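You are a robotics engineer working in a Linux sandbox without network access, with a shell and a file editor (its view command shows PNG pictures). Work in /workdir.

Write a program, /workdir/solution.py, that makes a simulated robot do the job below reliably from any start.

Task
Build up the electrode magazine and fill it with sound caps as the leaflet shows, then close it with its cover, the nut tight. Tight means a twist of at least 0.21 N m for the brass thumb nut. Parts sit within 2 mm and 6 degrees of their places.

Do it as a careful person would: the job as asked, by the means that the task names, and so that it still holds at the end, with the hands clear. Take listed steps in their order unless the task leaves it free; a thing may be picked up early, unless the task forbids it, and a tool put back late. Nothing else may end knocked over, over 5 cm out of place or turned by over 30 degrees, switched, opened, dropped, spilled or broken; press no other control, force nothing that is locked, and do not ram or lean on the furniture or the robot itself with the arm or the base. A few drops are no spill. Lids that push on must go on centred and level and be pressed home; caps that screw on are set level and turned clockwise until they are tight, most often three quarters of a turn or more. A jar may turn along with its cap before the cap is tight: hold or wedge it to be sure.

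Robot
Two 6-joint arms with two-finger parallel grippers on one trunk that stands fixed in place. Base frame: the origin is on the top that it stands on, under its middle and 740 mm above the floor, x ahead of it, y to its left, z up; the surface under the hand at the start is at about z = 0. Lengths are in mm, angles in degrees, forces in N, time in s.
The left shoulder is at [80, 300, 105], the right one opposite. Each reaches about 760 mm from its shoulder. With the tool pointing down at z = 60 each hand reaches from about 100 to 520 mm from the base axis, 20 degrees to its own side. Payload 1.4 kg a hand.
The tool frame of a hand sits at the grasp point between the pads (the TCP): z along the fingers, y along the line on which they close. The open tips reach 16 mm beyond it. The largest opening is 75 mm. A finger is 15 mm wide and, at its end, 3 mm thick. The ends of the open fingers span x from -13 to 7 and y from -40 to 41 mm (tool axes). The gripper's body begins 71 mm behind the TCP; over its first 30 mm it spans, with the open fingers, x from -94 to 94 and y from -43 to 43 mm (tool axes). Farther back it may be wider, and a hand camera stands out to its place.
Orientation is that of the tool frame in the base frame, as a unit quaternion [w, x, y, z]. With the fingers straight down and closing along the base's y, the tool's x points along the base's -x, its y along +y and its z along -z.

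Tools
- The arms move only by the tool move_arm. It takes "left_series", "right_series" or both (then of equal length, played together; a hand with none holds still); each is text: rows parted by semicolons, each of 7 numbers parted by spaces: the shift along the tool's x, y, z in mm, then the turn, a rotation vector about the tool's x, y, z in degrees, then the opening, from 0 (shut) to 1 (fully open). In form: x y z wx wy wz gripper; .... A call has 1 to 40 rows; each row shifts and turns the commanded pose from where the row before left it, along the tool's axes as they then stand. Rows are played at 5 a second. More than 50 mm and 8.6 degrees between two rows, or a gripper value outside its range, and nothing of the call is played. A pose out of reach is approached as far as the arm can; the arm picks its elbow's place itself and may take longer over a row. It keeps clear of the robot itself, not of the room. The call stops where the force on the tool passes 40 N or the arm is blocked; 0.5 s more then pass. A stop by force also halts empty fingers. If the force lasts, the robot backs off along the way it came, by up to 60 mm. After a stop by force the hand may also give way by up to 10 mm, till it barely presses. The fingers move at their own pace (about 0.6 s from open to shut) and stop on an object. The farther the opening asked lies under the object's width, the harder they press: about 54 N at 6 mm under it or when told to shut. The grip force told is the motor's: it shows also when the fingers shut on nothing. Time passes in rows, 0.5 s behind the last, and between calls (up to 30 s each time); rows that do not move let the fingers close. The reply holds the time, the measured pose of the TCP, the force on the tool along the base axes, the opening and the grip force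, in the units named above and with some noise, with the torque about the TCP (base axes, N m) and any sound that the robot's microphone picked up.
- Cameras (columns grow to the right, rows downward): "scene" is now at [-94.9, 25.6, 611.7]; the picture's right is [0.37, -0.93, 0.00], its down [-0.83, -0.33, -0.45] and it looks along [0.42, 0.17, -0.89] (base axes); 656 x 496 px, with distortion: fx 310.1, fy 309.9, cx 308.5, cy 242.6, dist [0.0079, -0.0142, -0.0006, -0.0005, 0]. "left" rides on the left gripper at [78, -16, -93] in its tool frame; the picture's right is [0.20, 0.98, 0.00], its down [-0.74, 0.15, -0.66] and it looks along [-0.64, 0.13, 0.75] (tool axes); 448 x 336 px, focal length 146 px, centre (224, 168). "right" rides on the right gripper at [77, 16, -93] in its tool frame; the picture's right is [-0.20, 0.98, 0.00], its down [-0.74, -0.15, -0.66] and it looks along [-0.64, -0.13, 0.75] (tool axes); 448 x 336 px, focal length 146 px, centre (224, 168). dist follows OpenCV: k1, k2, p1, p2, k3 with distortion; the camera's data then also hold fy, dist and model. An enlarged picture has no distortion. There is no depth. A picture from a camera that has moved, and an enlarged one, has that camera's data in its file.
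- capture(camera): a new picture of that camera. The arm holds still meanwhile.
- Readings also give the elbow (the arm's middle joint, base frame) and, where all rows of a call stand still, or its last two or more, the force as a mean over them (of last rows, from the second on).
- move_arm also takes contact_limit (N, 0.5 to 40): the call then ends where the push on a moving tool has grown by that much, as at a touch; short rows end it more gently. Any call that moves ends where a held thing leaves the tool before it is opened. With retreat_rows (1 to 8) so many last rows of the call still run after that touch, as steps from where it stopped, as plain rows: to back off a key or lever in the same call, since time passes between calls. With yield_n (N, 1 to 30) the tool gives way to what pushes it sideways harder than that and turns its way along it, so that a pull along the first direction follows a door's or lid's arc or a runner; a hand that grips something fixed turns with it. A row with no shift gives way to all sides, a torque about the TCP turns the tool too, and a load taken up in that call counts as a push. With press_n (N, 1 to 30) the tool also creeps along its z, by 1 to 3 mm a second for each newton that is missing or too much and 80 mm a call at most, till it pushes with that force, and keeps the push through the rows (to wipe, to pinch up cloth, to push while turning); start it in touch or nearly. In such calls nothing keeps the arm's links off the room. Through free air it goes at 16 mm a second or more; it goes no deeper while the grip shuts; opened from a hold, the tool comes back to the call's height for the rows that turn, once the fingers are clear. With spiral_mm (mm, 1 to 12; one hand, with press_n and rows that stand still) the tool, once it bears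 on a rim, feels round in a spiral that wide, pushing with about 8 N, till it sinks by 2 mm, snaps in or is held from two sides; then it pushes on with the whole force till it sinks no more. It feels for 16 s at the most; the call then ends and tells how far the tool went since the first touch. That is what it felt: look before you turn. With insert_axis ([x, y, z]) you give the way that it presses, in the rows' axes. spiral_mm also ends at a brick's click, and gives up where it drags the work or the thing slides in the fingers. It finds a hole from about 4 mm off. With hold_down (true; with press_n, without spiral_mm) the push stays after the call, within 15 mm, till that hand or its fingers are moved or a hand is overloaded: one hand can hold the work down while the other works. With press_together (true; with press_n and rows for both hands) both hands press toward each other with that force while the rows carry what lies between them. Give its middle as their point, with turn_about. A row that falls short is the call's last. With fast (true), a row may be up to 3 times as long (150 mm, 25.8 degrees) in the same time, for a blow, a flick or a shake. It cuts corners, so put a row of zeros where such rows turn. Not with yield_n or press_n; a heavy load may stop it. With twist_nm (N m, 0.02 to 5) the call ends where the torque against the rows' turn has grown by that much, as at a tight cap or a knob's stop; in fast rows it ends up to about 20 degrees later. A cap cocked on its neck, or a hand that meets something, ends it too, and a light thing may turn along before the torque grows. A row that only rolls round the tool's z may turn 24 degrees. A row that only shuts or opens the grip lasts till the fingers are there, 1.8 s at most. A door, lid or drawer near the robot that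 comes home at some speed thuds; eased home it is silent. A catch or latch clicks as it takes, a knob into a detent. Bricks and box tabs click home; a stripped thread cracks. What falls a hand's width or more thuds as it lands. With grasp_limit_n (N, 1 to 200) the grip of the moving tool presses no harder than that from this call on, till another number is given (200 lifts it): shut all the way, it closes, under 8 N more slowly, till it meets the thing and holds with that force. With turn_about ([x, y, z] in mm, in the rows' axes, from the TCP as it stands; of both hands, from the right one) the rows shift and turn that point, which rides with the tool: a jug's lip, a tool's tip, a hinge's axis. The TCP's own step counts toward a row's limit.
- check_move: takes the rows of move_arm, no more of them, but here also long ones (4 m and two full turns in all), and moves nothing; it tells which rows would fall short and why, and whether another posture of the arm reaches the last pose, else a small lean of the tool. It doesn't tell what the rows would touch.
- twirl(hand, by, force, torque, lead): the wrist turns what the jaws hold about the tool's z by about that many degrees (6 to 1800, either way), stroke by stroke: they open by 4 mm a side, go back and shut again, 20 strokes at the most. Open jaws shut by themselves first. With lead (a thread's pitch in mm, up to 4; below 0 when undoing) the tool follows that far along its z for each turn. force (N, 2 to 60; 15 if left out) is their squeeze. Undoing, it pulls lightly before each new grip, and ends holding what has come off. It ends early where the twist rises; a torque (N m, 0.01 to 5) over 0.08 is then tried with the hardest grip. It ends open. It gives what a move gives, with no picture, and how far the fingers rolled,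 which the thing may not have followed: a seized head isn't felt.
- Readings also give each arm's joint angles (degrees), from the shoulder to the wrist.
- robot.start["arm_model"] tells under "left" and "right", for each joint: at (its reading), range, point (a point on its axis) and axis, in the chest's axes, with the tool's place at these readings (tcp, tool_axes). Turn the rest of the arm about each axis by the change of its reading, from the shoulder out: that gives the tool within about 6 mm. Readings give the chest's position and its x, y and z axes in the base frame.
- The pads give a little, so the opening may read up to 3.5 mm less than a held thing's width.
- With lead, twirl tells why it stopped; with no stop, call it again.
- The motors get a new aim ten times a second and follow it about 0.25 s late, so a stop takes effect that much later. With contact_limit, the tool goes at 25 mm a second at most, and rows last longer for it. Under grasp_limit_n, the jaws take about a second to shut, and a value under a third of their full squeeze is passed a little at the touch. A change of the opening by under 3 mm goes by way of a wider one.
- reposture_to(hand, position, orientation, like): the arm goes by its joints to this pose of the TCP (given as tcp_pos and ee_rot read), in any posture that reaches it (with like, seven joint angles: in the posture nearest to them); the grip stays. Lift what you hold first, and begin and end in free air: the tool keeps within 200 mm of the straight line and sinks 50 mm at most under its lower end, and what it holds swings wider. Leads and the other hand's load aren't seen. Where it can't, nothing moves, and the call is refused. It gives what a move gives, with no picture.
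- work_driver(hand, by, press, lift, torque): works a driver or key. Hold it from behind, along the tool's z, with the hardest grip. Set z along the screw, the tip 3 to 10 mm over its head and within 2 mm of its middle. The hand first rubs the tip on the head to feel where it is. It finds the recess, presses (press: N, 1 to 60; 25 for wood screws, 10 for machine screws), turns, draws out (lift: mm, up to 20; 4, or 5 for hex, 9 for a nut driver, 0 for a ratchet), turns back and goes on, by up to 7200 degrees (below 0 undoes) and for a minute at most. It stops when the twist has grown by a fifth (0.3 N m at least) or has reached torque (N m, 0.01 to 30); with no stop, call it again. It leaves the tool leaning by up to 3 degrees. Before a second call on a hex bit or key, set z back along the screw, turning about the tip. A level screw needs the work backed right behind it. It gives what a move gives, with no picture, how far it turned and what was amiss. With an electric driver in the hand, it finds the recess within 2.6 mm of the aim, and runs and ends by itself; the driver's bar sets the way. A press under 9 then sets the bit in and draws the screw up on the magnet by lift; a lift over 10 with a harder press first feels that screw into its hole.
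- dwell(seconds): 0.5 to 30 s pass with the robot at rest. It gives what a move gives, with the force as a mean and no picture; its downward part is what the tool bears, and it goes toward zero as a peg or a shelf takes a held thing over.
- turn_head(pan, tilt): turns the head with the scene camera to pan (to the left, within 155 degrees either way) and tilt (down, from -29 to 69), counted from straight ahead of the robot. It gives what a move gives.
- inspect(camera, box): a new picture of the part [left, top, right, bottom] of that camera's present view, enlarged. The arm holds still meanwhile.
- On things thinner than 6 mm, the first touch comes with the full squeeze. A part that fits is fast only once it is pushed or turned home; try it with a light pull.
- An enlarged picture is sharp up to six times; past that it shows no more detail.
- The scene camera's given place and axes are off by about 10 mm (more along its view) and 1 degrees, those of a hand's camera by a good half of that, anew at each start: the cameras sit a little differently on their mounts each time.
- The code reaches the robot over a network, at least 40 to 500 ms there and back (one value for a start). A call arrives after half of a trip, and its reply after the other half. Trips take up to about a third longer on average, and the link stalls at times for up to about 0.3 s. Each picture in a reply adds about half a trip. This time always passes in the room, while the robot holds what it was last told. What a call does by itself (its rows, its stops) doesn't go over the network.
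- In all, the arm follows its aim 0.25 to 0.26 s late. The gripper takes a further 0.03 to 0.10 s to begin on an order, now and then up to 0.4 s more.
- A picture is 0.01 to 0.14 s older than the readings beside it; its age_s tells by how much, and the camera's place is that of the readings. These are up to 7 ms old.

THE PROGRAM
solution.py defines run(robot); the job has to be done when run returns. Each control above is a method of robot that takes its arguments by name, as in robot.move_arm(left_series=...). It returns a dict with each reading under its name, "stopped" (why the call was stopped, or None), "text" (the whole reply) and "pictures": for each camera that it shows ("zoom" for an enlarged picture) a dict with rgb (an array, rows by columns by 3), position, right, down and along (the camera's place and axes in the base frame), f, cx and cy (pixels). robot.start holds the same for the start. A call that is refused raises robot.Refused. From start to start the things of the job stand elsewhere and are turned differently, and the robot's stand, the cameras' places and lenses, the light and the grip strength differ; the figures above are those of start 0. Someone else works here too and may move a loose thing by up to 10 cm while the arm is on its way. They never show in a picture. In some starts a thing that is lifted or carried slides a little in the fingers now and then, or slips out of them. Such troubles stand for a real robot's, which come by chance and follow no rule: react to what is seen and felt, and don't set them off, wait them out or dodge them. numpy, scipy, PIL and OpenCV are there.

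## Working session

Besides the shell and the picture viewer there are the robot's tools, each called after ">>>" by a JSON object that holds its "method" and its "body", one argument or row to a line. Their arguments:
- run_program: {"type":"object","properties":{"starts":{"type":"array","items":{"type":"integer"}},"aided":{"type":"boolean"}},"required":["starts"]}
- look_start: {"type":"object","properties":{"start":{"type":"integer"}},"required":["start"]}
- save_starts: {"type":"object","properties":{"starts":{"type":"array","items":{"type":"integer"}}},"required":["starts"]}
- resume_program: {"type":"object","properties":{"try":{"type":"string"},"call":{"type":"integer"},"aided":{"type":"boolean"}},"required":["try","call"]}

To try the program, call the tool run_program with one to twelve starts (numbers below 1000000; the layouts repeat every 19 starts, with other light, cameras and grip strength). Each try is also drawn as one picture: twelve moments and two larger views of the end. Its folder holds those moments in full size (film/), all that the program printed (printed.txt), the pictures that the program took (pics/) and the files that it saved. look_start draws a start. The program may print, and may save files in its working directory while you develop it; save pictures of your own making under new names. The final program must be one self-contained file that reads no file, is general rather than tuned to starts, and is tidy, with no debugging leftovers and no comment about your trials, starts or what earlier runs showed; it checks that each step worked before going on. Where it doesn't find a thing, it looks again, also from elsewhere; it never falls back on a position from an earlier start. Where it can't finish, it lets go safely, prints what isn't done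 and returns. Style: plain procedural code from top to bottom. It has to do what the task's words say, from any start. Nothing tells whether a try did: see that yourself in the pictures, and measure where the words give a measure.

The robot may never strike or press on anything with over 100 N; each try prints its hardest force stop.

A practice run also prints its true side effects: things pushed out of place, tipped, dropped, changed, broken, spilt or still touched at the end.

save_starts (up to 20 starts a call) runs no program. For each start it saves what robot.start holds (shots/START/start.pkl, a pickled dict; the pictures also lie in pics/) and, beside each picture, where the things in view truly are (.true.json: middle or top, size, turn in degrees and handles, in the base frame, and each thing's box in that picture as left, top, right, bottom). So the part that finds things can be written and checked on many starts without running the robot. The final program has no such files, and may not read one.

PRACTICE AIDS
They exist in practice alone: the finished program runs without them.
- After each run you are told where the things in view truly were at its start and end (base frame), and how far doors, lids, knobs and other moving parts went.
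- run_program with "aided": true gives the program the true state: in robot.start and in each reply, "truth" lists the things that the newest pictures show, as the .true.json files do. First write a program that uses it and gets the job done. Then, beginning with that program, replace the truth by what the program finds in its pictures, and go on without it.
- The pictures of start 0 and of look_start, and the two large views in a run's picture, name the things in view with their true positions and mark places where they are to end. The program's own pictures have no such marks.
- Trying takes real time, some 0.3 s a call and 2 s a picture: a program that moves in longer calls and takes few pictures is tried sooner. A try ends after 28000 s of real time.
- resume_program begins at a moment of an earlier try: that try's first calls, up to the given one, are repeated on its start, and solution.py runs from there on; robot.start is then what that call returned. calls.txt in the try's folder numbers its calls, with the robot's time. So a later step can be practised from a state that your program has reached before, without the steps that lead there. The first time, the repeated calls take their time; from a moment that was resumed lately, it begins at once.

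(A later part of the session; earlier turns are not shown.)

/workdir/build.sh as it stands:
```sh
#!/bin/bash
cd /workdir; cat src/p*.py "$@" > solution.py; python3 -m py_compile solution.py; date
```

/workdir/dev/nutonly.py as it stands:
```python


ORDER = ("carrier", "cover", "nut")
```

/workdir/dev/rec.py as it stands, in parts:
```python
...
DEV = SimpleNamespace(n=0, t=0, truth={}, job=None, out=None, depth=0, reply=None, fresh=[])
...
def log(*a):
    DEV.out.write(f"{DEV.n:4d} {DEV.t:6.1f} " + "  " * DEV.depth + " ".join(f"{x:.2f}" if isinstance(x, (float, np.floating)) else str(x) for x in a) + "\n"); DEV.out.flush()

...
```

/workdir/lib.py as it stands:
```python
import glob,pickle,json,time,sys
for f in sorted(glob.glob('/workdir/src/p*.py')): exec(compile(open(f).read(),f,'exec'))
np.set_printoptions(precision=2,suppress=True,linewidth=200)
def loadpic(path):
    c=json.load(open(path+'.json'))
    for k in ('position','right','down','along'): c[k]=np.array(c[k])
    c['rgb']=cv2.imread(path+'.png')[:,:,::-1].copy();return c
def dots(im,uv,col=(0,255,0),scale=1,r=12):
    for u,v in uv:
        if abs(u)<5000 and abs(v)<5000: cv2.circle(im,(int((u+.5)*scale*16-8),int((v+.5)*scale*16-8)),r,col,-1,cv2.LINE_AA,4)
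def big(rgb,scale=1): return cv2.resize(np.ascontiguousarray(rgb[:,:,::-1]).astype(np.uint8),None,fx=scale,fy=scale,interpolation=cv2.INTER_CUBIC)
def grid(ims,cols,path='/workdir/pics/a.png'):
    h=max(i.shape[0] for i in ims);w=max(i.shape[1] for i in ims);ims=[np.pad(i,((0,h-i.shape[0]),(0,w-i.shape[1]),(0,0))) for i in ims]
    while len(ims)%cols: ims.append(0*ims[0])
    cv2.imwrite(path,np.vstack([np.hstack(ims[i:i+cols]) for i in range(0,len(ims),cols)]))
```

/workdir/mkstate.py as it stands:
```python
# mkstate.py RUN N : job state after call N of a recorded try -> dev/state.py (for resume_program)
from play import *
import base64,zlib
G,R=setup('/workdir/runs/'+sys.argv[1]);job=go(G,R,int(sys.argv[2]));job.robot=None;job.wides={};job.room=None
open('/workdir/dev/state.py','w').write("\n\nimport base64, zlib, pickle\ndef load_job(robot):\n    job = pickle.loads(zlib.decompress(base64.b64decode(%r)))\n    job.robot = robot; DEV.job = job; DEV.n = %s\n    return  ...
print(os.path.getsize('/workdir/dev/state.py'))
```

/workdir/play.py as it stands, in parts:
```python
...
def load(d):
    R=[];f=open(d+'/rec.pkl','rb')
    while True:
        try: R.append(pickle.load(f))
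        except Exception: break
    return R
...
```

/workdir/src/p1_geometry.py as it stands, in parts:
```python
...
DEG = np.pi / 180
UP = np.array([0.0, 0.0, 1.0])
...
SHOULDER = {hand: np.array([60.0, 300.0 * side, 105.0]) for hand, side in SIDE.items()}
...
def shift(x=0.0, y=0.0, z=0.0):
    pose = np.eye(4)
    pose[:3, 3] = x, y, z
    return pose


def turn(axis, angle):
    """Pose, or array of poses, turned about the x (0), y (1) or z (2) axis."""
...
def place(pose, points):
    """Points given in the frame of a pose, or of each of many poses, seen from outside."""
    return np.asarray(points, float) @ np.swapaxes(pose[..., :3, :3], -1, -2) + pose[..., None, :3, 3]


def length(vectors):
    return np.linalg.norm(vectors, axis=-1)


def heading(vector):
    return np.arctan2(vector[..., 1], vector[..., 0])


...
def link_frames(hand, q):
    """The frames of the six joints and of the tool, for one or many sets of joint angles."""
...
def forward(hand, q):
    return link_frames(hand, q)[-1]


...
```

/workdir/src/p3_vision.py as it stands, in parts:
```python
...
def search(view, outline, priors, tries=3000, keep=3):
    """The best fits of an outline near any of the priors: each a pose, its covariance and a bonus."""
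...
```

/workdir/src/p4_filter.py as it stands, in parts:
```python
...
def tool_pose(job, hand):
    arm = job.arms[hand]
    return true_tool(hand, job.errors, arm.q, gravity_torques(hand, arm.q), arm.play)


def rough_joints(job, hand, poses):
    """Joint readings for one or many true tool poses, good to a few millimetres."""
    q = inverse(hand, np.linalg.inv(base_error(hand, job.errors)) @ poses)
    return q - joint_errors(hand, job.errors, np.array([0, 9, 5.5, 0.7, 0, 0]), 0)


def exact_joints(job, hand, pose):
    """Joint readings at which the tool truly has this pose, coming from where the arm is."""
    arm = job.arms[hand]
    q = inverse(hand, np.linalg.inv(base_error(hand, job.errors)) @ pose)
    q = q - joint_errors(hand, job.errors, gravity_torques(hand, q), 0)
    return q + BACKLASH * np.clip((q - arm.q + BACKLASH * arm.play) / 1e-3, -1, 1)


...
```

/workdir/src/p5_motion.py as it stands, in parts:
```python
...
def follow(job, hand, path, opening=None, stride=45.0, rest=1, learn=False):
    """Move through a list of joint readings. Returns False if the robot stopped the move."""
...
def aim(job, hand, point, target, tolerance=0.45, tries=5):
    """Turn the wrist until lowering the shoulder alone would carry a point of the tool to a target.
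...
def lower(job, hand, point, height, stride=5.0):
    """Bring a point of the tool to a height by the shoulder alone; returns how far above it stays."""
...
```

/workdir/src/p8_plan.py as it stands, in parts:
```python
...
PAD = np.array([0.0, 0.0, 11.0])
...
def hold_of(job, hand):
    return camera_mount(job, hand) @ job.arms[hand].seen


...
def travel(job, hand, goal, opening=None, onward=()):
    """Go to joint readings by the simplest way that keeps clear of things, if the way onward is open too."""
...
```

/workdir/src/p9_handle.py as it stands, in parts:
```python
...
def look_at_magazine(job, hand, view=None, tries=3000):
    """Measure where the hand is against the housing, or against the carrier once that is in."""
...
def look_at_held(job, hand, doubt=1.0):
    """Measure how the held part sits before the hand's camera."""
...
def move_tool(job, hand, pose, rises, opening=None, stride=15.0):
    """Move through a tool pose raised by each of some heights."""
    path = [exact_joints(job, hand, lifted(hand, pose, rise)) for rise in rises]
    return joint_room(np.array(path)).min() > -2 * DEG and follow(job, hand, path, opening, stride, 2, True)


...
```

```bash
cd /workdir; cat > t32.py <<'EOF'
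exec(open('/workdir/lib.py').read())
import re
O=sum((pickle.load(open(f'runs/018_start{s}/log.pkl','rb')) for s in (1,2,4,8)),[])
A=[]
for hand,grip,zone,Q,t in O:
    M=np.array([-1,1,1,1,-1,-1]) if hand=='left' else 1;q=Q[-1]*M;T=forward('right',q);p=place(T,[PAD])[0]-((SHOULDER['right'],np.zeros(3),SHOULDER['left'])[zone])*[1,1,0]
    m=re.search(r'\(row (\d+):',t)
    A.append((zone,length(p[:2]),heading(p)/DEG,(q[1:4].sum()/DEG-180),*q/DEG,int(m.group(1)) if m else 0))
A=np.array(A);np.set_printoptions(precision=0)
for z in range(3):
    a=A[A[:,0]==z];print('zone',z,[(r,int((s:=(a[:,1]>=r)&(a[:,1]<r+10)).sum()),int((a[s,-1]==0).sum())) for r in range(60,190,10)])
    g=a[a[:,-1]==0];print(g[np.argsort(g[:,1])[:14],1:-1])
EOF
python3 t32.py
```

```text
zone 0 [(60, 0, 0), (70, 75, 2), (80, 156, 2), (90, 135, 4), (100, 152, 9), (110, 123, 10), (120, 141, 14), (130, 135, 16), (140, 141, 48), (150, 162, 52), (160, 144, 73), (170, 172, 108), (180, 139, 101)]
[[ 78.  27.  29.   2.   2. 140.  67.  -7.  13.]
 [ 78.  -3.  20. -20.  -9. 143.  65.  -4.  12.]
 [ 85.  -1.  19. -17.  -6. 142.  63.  -5.  13.]
 [ 89.  11.  19.  -6.  -6. 140.  65.  -5.  13.]
 [ 93. -15.  28. -44.   5. 139.  65. -10.  18.]
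 [ 94.  53.  28.  24.   3. 138.  68. -10.  18.]
 [ 95.   4.  30.  -1.   9. 134.  67.  -2.   4.]
 [100.   9.  19. -12.  -3. 141.  61.  -7.  19.]
 [101. -45.  30. -40.   9. 131.  69.   2.  -4.]
 [101.  -7.  10. -20. -15. 142.  62.  -3.  17.]
 [103.  45.   0.  33. -28. 148.  59.   0.  28.]
 [103.  50.  29.  28.   8. 135.  66.  -9.  16.]
 [104.  -1.  26. -40.   2. 142.  62. -15.  28.]
 [105.  18.   9.   2. -16. 143.  62.  -4.  23.]]
zone 1 [(60, 58, 2), (70, 61, 5), (80, 57, 5), (90, 46, 15), (100, 49, 24), (110, 54, 23), (120, 51, 22), (130, 54, 24), (140, 40, 17), (150, 52, 26), (160, 59, 30), (170, 0, 0), (180, 0, 0)]
[[  62.  -43.  -17.   83.   -9.  139.   34.  -27.  -56.]
 [  66. -106.  -18.  127.  -14.  144.   33.   39.   62.]
 [  71. -114.  -14.  142.   -6.  146.   27.   57.   48.]
 [  71.  -69.   -7.   62.   -5.  147.   31.  -61.  -50.]
 [  77.   10.   12.   65.   25.  107.   59.  -28.   65.]
 [  77.   15.    6.   78.   17.  109.   60.  -31. -101.]
 [  80.    1.   -5.   73.    8.  123.   44.  -37.  -82.]
 [  81.  -12.   22.   61.   24.  113.   66.  -55.  -91.]
 [  82.  -53.    8.   66.    0.  136.   51.  -49. -101.]
 [  82.  -16.   12.   76.   12.  115.   65.  -29. -113.]
 [  88.   40.   23.   71.   37.   88.   77.  -50. -105.]
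 [  89.  -77.   14.  138.    3.  140.   51.   60.   74.]
 [  91.   39.   10.   87.   42.   72.   76.   -1.    8.]
 [  91.  -57.   16.   63.   11.  127.   58.  -26.   57.]]
zone 2 [(60, 62, 2), (70, 66, 1), (80, 61, 3), (90, 61, 3), (100, 72, 8), (110, 55, 10), (120, 48, 4), (130, 64, 18), (140, 55, 20), (150, 0, 0), (160, 0, 0), (170, 0, 0), (180, 0, 0)]
[[ 65.  22. -37.  72.  59.  58.  26. -62. -97.]
 [ 69.  19. -30.  73.  64.  42.  44. -56. -87.]
 [ 75. -10. -29.  75.  59.  45.  47. -38. -48.]
 [ 86. -17. -24.  71.  57.  53.  46. -50. -73.]
 [ 86.  -3. -60.  76.  40.  93. -14. -14.  24.]
 [ 88.   5. -35.  75.  60.  46.  38. -32. -36.]
 [ 95. -10. -65.  71.  43.  99. -26. -28.  35.]
 [ 96.  33. -38.  71.  70.  40.  33. -62. -96.]
 [ 99.  25. -46.  72.  68.  39.  27. -40.  -6.]
 [100.  -6. -49.  72.  46.  77.   8. -31.  -4.]
 [101.  16. -44.  72.  63.  47.  26. -39. -13.]
 [101. -26. -44.  69.  39.  94.   3. -52. -78.]
 [101. -19. -63.  74.  37. 106. -25. -15.  31.]
 [106.   2. -44.  70.  55.  59.  22. -39. -13.]]
```

```bash
cd /workdir; cat > t33.py <<'EOF'
exec(open('/workdir/lib.py').read())
from scipy.optimize import least_squares
q,grip,y,zone=pickle.load(open('selfcol.pkl','rb'))
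F=link_frames('right',q);inv1=np.linalg.inv(F[1])@F[6]
T0=np.array([[0,5,10,6],[-10,10,-20,14],[-40,12,-50,18],[-16,36,-86,25],[-72,36,-86,25],[-44,0,-135,42],[78,0,-95,25],[40,0,-112,18]],float)
O0=np.array([0,0,0,45, 0,0,264,45, 0,66,55, 0,-45,44,  22,62],float)
def parts(x):
    T=x[:T0.size].reshape(-1,4);o=x[T0.size:]
    P=np.tile(T[:,:3],(len(q),1,1));P[:,:3,1]+=grip[:,None]*37.5;P=np.concatenate([P,P*[1,-1,1]],1);r=np.tile(T[:,3],2)
    w=np.einsum('nij,nkj->nki',F[6][:,:3,:3],P)+F[6][:,None,:3,3];u=np.einsum('nij,nkj->nki',inv1[:,:3,:3],P)+inv1[:,None,:3,3]
    a,b=o[:3]*[1,0,1],o[4:7]*[1,0,1];d=b-a;s=np.clip((u-a)@d/(d@d),0,1);up=length(u-a-s[...,None]*d)-(o[3]+(o[7]-o[3])*s)-r
    base=np.hypot(np.hypot(w[...,0]-60-o[8],np.abs(w[...,1])-300),np.maximum(w[...,2]-o[10],0))-o[9]-r
    mast=np.hypot(w[...,0]-np.clip(w[...,0],o[12],o[11]),w[...,1])-o[13]-r
    foot=np.hypot(length(w[...,:2]),np.maximum(w[...,2]-o[14],0))-o[15]-r
    return np.stack([up,base,mast,foot],1).reshape(len(q),-1)
x0=np.r_[T0.ravel(),O0]
def res(x,T):
    m=parts(x);lo=m.min(1);m=lo-T*np.log(np.exp(-(m-lo[:,None])/T).sum(1));z=np.where(y==1,m,-m)
    return np.r_[2*np.logaddexp(0,z/2),.05*(x-x0)]
x=x0+.01
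for T in (3,.7): x=least_squares(res,x,args=(T,),loss='soft_l1',f_scale=3,x_scale=10,max_nfev=30).x
M=parts(x);m=M.min(1);print('err',((m<0)!=y).mean().round(3),'bad',np.percentile(m[y==1],[50,90,99]),'ok',np.percentile(m[y==0],[1,10,50]))
print(x[:T0.size].reshape(-1,4),x[T0.size:]);w=M.argmin(1)
print(np.bincount((w//16*8+w%8)[y==1],minlength=32).reshape(4,8))
for k in range(4):
    s=(w//16==k)&(y==1)
    if s.any(): print(k,s.sum(),np.percentile(m[s],[1,10,50,90,99]),np.percentile(m[(w//16==k)&(y==0)],[1,10]))
EOF
time python3 t33.py
```

```text
err 0.323 bad [-1.33  7.62 27.12] ok [-14.79  -3.75   4.49]
[[ -15.05  -21.06  -31.85   23.11]
 [ -36.33  -13.6   -78.26   15.84]
 [ -48.19  -22.89 -109.24   11.99]
 [ -27.39   18.24 -119.2    17.67]
 [ -73.82   52.14  -79.58  -15.65]
 [ -49.36    0.   -144.87   27.08]
 [  13.38    9.89 -126.95   14.54]
 [   0.21    0.69 -149.5    21.71]] [127.1    0.01  10.64  -5.81  68.93   0.01 281.83  -5.14  -9.94  89.54  66.   -54.06 -49.29  61.41  90.31  64.64]
[[  8 118  39 533   0 251 392 126]
 [405   0   0   6   4   0  39   0]
 [  4   0   0  32 182  85  13  35]
 [126   2   0   4   9   3  21   0]]
0 1467 [-11.12  -6.28  -0.7    5.27  16.73] [-8.09 -2.78]
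1 454 [-27.49 -18.25  -3.55  15.81  39.16] [-18.41 -10.67]
2 351 [-20.26 -14.21  -5.38   7.97  18.44] [-17.59  -5.78]
3 165 [-25.02 -11.94  -1.07  15.64  33.3 ] [-18.65  -6.32]
real	1m43.963s
user	1m43.066s
sys	0m6.570s
```

```bash
cd /workdir
python3 mkstate.py 017_start6 276
cat > dev/exp11.py <<'EOF'


def real_run(robot):
    job=load_job(robot);hand='right';arm=job.arms[hand];H=job.fixed['housing']
    def tool(yaw,z):
        h=hold_of(job,hand);h=h@turn(2,-heading(h[1,:3])+np.pi/2).T
        return H@shift(z=z)@turn(2,yaw)@np.linalg.inv(h)
    yaws=DEG*np.arange(0,360,5);q=rough_joints(job,hand,np.array([tool(y,76) for y in yaws]));y0=yaws[np.nanargmin(np.abs(q[:,5]+100*DEG))]
    travel(job,hand,rough_joints(job,hand,tool(y0,100)))
    look_at_magazine(job,hand);look_at_held(job,hand)
    move_tool(job,hand,tool(y0,76.5),(12,6));look_at_magazine(job,hand)
    for _ in range(2):
        log('aim',aim(job,hand,hold_of(job,hand)[:3,3],place(H,[76.5*UP])[0]));look_at_magazine(job,hand)
    def st(*a): r=DEV.reply;log(*a,'F',r[hand+'_contact_force'],'M',r[hand+'_torque'],'lag',(arm.command-arm.q)/DEG,'q6',arm.q[5]/DEG)
    for z in (74,70,68):
        lower(job,hand,hold_of(job,hand)[:3,3],z);st('lower',z);look_at_magazine(job,hand)
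    look_at_held(job,hand)
    y=y0
    for k in range(4):
        z=(tool_pose(job,hand)@hold_of(job,hand))[2,3]
        follow(job,hand,[exact_joints(job,hand,tool(y-DEG*d,z-6)) for d in range(0,51,10)],rest=2);y-=50*DEG;st('turn');look_at_magazine(job,hand)
    look_at_held(job,hand)
    z=(tool_pose(job,hand)@hold_of(job,hand))[2,3]
    follow(job,hand,[exact_joints(job,hand,tool(y,z+8))],rest=2);st('pull');look_at_magazine(job,hand);look_at_held(job,hand)
EOF
./build.sh dev/nutonly.py dev/rec.py dev/state.py dev/exp11.py
```

```text
62763
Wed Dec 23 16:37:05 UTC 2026
```

>>> {"method": "resume_program", "body": {
  "try": "017_start6",
  "call": 276,
  "aided": true
}}

```text
start 6: the program ran to its end; ended at 328 s after 0 calls; force stops 0; side effects: cm nut is still touched; picture: runs/019_start6/film.png
truly, at the start (base frame, mm): black cap carrier middle [154.0, -169.0, 13.0], turned -7.0 degrees; red end stop middle [684.0, -238.0, 11.0], turned -23.0 degrees; domed copper cap middle [614.0, -107.0, 11.0], turned 96.0 degrees; domed copper cap middle [315.0, -336.0, 11.0], turned 150.0 degrees; pointed silver cap middle [484.0, -88.0, 12.0], turned 84.0 degrees; domed copper cap middle [425.0, -421.0, 11.0], turned -10.0 degrees; pointed silver cap middle [384.0, -304.0, 12.0], turned 6.0 degrees; pointed silver cap middle [538.0, -323.0, 16.0], turned 126.0 degrees; domed copper cap middle [650.0, -161.0, 11.0], turned 110.0 degrees; domed copper cap middle [511.0, -383.0, 15.0], turned -25.0 degrees; pointed silver cap middle [668.0, -346.0, 16.0], turned 16.0 degrees; domed copper cap middle [473.0, -40.0, 11.0], turned -106.0 degrees; clear magazine cover middle [142.0, 145.0, 8.0], turned -107.0 degrees; brass thumb nut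 middle [564.0, -66.0, 9.0], turned 159.0 degrees; burnt welding cap middle [532.0, -250.0, 14.0], turned -45.0 degrees; blue cap tray middle [566.0, -318.0, 5.0], turned -45.0 degrees
truly, at the end (base frame, mm): black cap carrier middle [392.0, -159.0, 37.0], turned -45.0 degrees; red end stop middle [684.0, -238.0, 11.0], turned -23.0 degrees; domed copper cap middle [614.0, -107.0, 11.0], turned 96.0 degrees; domed copper cap middle [650.0, -161.0, 11.0], turned 110.0 degrees; pointed silver cap middle [668.0, -346.0, 16.0], turned 16.0 degrees; domed copper cap middle [473.0, -40.0, 11.0], turned -106.0 degrees; clear magazine cover middle [393.0, -159.0, 57.0], turned -156.0 degrees; brass thumb nut middle [265.0, -13.0, 55.0], turned -117.0 degrees; blue cap tray middle [566.0, -318.0, 5.0], turned -45.0 degrees
paths)])
                         ~~~~~~~~^^^^^^^^^^^^^^^^^
  File "solution.py", line 1330, in path_gap
    gaps = np.min([clearance(job, centres, balls[:, 3]), ground_gap(job, centres, balls[:, 3]),
                   ~~~~~~~~~^^^^^^^^^^^^^^^^^^^^^^^^^^^
  File "solution.py", line 880, in clearance
    gaps = [np.hypot(distances[where], np.maximum(centres[..., 2] - level, 0)) for level, distances in job.room.items()]
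                                                                                                       ^^^^^^^^^^^^^^
AttributeError: 'NoneType' object has no attribute 'items'
```

```bash
cd /workdir; d=$(ls -d runs/* | tail -1); echo $d; sed 's/surp.*rel/rel/' $d/log.txt | cut -c1-200
```

```text
runs/019_start6
 276    0.0 Traceback (most recent call last):
  File "solution.py", line 1734, in run
    try: real_run(Recorder(robot))
         ~~~~~~~~^^^^^^^^^^^^^^^^^
  File "solution.py", line 1753, in real_run
    travel(job,hand,rough_joints(job,hand,tool(y0,100)))
    ~~~~~~^^^^^^^^^^^^^^^^^^^^^^^^^^^^^^^^^^^^^^^^^^^^^^
  File "solution.py", line 1693, in g
    try: r = f(*a, **k)
             ~^^^^^^^^^
  File "solution.py", line 1352, in travel
    gaps = np.array([min(path_gap(job, hand, path), 18) - 0.1 * index for index, path in enumerate(paths)])
                         ~~~~~~~~^^^^^^^^^^^^^^^^^
  File "solution.py", line 1330, in path_gap
    gaps = np.min([clearance(job, centres, balls[:, 3]), ground_gap(job, centres, balls[:, 3]),
                   ~~~~~~~~~^^^^^^^^^^^^^^^^^^^^^^^^^^^
  File "solution.py", line 880, in clearance
    gaps = [np.hypot(distances[where], np.maximum(centres[..., 2] - level, 0)) for level, distances in job.room.items()]
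                                                                                                       ^^^^^^^^^^^^^^
AttributeError: 'NoneType' object has no attribute 'items'

 276    0.0 END 0.06
```

```bash
cd /workdir; sed -i 's/job.robot = robot; DEV.job/job.robot = robot; map_room(job); DEV.job/' mkstate.py dev/state.py; grep -c 'map_room(job); DEV' dev/state.py; ./build.sh dev/nutonly.py dev/rec.py dev/state.py dev/exp11.py
```

```text
1
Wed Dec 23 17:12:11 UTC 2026
```

>>> {"method": "resume_program", "body": {
  "try": "017_start6",
  "call": 276,
  "aided": true
}}

```text
start 6: the program ran to its end; ended at 368 s after 39 calls; force stops 0; side effects: cm nut is still touched; picture: runs/020_start6/film.png
truly, at the start (base frame, mm): black cap carrier middle [154.0, -169.0, 13.0], turned -7.0 degrees; red end stop middle [684.0, -238.0, 11.0], turned -23.0 degrees; domed copper cap middle [614.0, -107.0, 11.0], turned 96.0 degrees; domed copper cap middle [315.0, -336.0, 11.0], turned 150.0 degrees; pointed silver cap middle [484.0, -88.0, 12.0], turned 84.0 degrees; domed copper cap middle [425.0, -421.0, 11.0], turned -10.0 degrees; pointed silver cap middle [384.0, -304.0, 12.0], turned 6.0 degrees; pointed silver cap middle [538.0, -323.0, 16.0], turned 126.0 degrees; domed copper cap middle [650.0, -161.0, 11.0], turned 110.0 degrees; domed copper cap middle [511.0, -383.0, 15.0], turned -25.0 degrees; pointed silver cap middle [668.0, -346.0, 16.0], turned 16.0 degrees; domed copper cap middle [473.0, -40.0, 11.0], turned -106.0 degrees; clear magazine cover middle [142.0, 145.0, 8.0], turned -107.0 degrees; brass thumb nut middle [564.0, -66.0, 9.0], turned 159.0 degrees; burnt welding cap middle [532.0, -250.0, 14.0],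 turned -45.0 degrees; blue cap tray middle [566.0, -318.0, 5.0], turned -45.0 degrees
truly, at the end (base frame, mm): black cap carrier middle [392.0, -159.0, 37.0], turned -45.0 degrees; red end stop middle [684.0, -238.0, 11.0], turned -23.0 degrees; domed copper cap middle [614.0, -107.0, 11.0], turned 96.0 degrees; domed copper cap middle [315.0, -336.0, 11.0], turned 150.0 degrees; pointed silver cap middle [484.0, -88.0, 12.0], turned 84.0 degrees; domed copper cap middle [425.0, -421.0, 11.0], turned -10.0 degrees; pointed silver cap middle [384.0, -304.0, 12.0], turned 6.0 degrees; pointed silver cap middle [538.0, -323.0, 16.0], turned 126.0 degrees; domed copper cap middle [650.0, -161.0, 11.0], turned 110.0 degrees; domed copper cap middle [511.0, -383.0, 15.0], turned -25.0 degrees; pointed silver cap middle [668.0, -346.0, 16.0], turned 16.0 degrees; domed copper cap middle [473.0, -40.0, 11.0], turned -106.0 degrees; clear magazine cover middle [393.0, -159.0, 57.0], turned -156.0 degrees; brass thumb nut middle [392.0, -159.0, 81.0], turned 18.0 degrees; burnt welding cap middle [532.0, -250.0, 14.0], turned -45.0 degrees; white spatter guard middle [-297.0, 424.0, 8.0], turned -45.0 degrees
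```

```bash
cd /workdir; d=$(ls -d runs/* | tail -1); echo $d; sed 's/surp.*rel/rel/' $d/log.txt | cut -c1-200
```

```text
runs/020_start6
 279  330.0 look_at_magazine -> sup 0.82 rel [ 0.8  1.2 96. ] lean 0.53 yaw -95.57 open 31.00 true [394.0, -162.0, 107.0] tilt 0
 280  330.0 look_at_held -> sup 0.65 rel [ 0.7  1.3 96.2] lean 0.43 yaw -95.57 open 31.00 true [394.0, -161.0, 107.0] tilt 0
 281  331.9 move_tool -> True [12  6] miss [-3.5  2.1  1.2] F [6.7, 3.7, 1.4]
 282  331.9 look_at_magazine -> sup 0.82 rel [ 1.  -3.8 83.8] lean 0.19 yaw -94.89 open 31.00 true [391.0, -158.0, 95.0] tilt 0
 292  345.4 aim 0.83
 293  345.4 look_at_magazine -> sup 0.82 rel [-0.1 -0.8 84.9] lean 0.89 yaw -94.75 open 31.00 true [393.0, -159.0, 96.0] tilt 1
 295  348.3 aim 0.18
 296  348.3 look_at_magazine -> sup 0.82 rel [-0.7  0.3 85.2] lean 1.24 yaw -94.75 open 31.00 true [394.0, -160.0, 96.0] tilt 1
 297  350.2 lower 74 F [-3.3, -2.6, -0.8] M [0.0, -0.01, 0.03] lag [-0.3  1.2 -0.6  0.7  0.1 -0.1] q6 -98.11
 298  350.2 look_at_magazine -> sup 0.81 rel [-0.3  0.1 77.9] lean 1.39 yaw -94.70 open 31.00 true [394.0, -160.0, 89.0] tilt 1
 299  351.9 lower 70 F [-6.5, -3.8, -1.2] M [0.06, -0.09, 0.06] lag [-0.4  1.2 -0.6  0.5  0.1 -0.1] q6 -98.10
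 300  351.9 look_at_magazine -> sup 0.82 rel [-0.1 -0.5 73.9] lean 1.86 yaw -94.63 open 31.00 true [394.0, -159.0, 85.0] tilt 2
 301  353.6 lower 68 F [-6.3, -3.1, 0.5] M [0.07, -0.1, 0.06] lag [-0.4  1.6 -0.6  0.5  0.1 -0.1] q6 -98.10
 302  353.6 look_at_magazine -> sup 0.83 rel [-0.  -0.7 73.9] lean 1.98 yaw -94.61 open 31.00 true [393.0, -159.0, 85.0] tilt 2
 303  353.6 look_at_held -> sup 0.62 rel [ 0.1 -0.8 73.8] lean 2.01 yaw -94.61 open 31.00 true [393.0, -159.0, 85.0] tilt 2
 304  356.9 turn F [-6.3, -3.2, -3.7] M [-0.16, 0.36, 0.09] lag [-1.   0.8 -1.2  1.1 -0.9  1.6] q6 -50.50
 305  356.9 look_at_magazine -> sup 0.87 rel [-0.9 -0.8 70.5] lean 0.08 yaw -144.01 open 31.00 true [392.0, -159.0, 81.0] tilt 0
 306  359.8 turn F [-6.0, -2.7, -2.2] M [-0.14, 0.17, 0.11] lag [-0.9  1.3 -1.2  1.6 -1.2  1.1] q6 -4.50
 307  359.8 look_at_magazine -> sup 0.86 rel [-1.1  0.8 70.3] lean 0.82 yaw 165.24 open 31.00 true [392.0, -159.0, 81.0] tilt 0
 308  362.6 turn F [7.5, 2.7, 4.1] M [-0.08, -0.17, 0.12] lag [-0.9 -1.6  1.3 -1.2 -1.8  1.3] q6 40.30
 309  362.6 look_at_magazine -> sup 0.81 rel [ 0.   1.8 70. ] lean 0.69 yaw 115.44 open 31.00 true [392.0, -159.0, 81.0] tilt 0
 310  365.7 turn F [7.9, 2.4, 5.1] M [-0.1, 0.34, 0.1] lag [-0.8 -1.   0.7 -1.1 -0.1  0.7] q6 88.40
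 311  365.7 look_at_magazine -> sup 0.75 rel [ 1.5  1.6 69.8] lean 0.86 yaw 64.78 open 31.00 true [392.0, -159.0, 81.0] tilt 0
 312  365.7 look_at_held -> sup 0.62 rel [ 1.3  1.6 70. ] lean 0.55 yaw 64.77 open 31.00 true [392.0, -159.0, 81.0] tilt 0
 313  367.7 pull F [-8.8, -5.0, -9.8] M [0.3, -0.45, -0.02] lag [ 0.3  0.2 -2.6  2.4 -1.7 -0. ] q6 88.40
 314  367.7 look_at_magazine -> sup 0.75 rel [ 1.6  1.2 70.4] lean 0.63 yaw 64.78 open 31.00 true [392.0, -159.0, 81.0] tilt 0
 315  367.7 look_at_held -> sup 0.63 rel [ 1.5  1.2 70.1] lean 0.47 yaw 64.78 open 31.00 true [392.0, -159.0, 81.0] tilt 0
 315  367.7 END 69.97
```

```bash
cd /workdir && ls && wc -l src/*.py && cat build.sh
```

```text
__pycache__
build.sh
cal1.pkl
cal3.pkl
dev
housing.pkl
hviews.pkl
hviews2.pkl
items.pkl
lib.py
mkstate.py
pics
play.py
plot.py
prep.pkl
replay.py
runs
scenefix.pkl
selfcol.pkl
sheet.py
shots
show.py
solution.py
src
start0
t1.py
t10.py
t11.py
t12.py
t13.py
t14.py
t15.py
t16.py
t17.py
t18.py
t19.py
t2.py
t20.py
t21.py
t22.py
t23.py
t24.py
t25.py
t26.py
t27.py
t28.py
t29.py
t3.py
t30.py
t31.py
t32.py
t33.py
t4.py
t5.py
t6.py
t7.py
t8.py
t9.py
tab.py
  146 src/p1_geometry.py
  135 src/p2_shapes.py
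  149 src/p3_vision.py
  181 src/p4_filter.py
  180 src/p5_motion.py
  102 src/p6_room.py
  282 src/p7_survey.py
  190 src/p8_plan.py
  192 src/p9_handle.py
   91 src/pz_run.py
 1648 total
#!/bin/bash
cd /workdir; cat src/p*.py "$@" > solution.py; python3 -m py_compile solution.py; date
```

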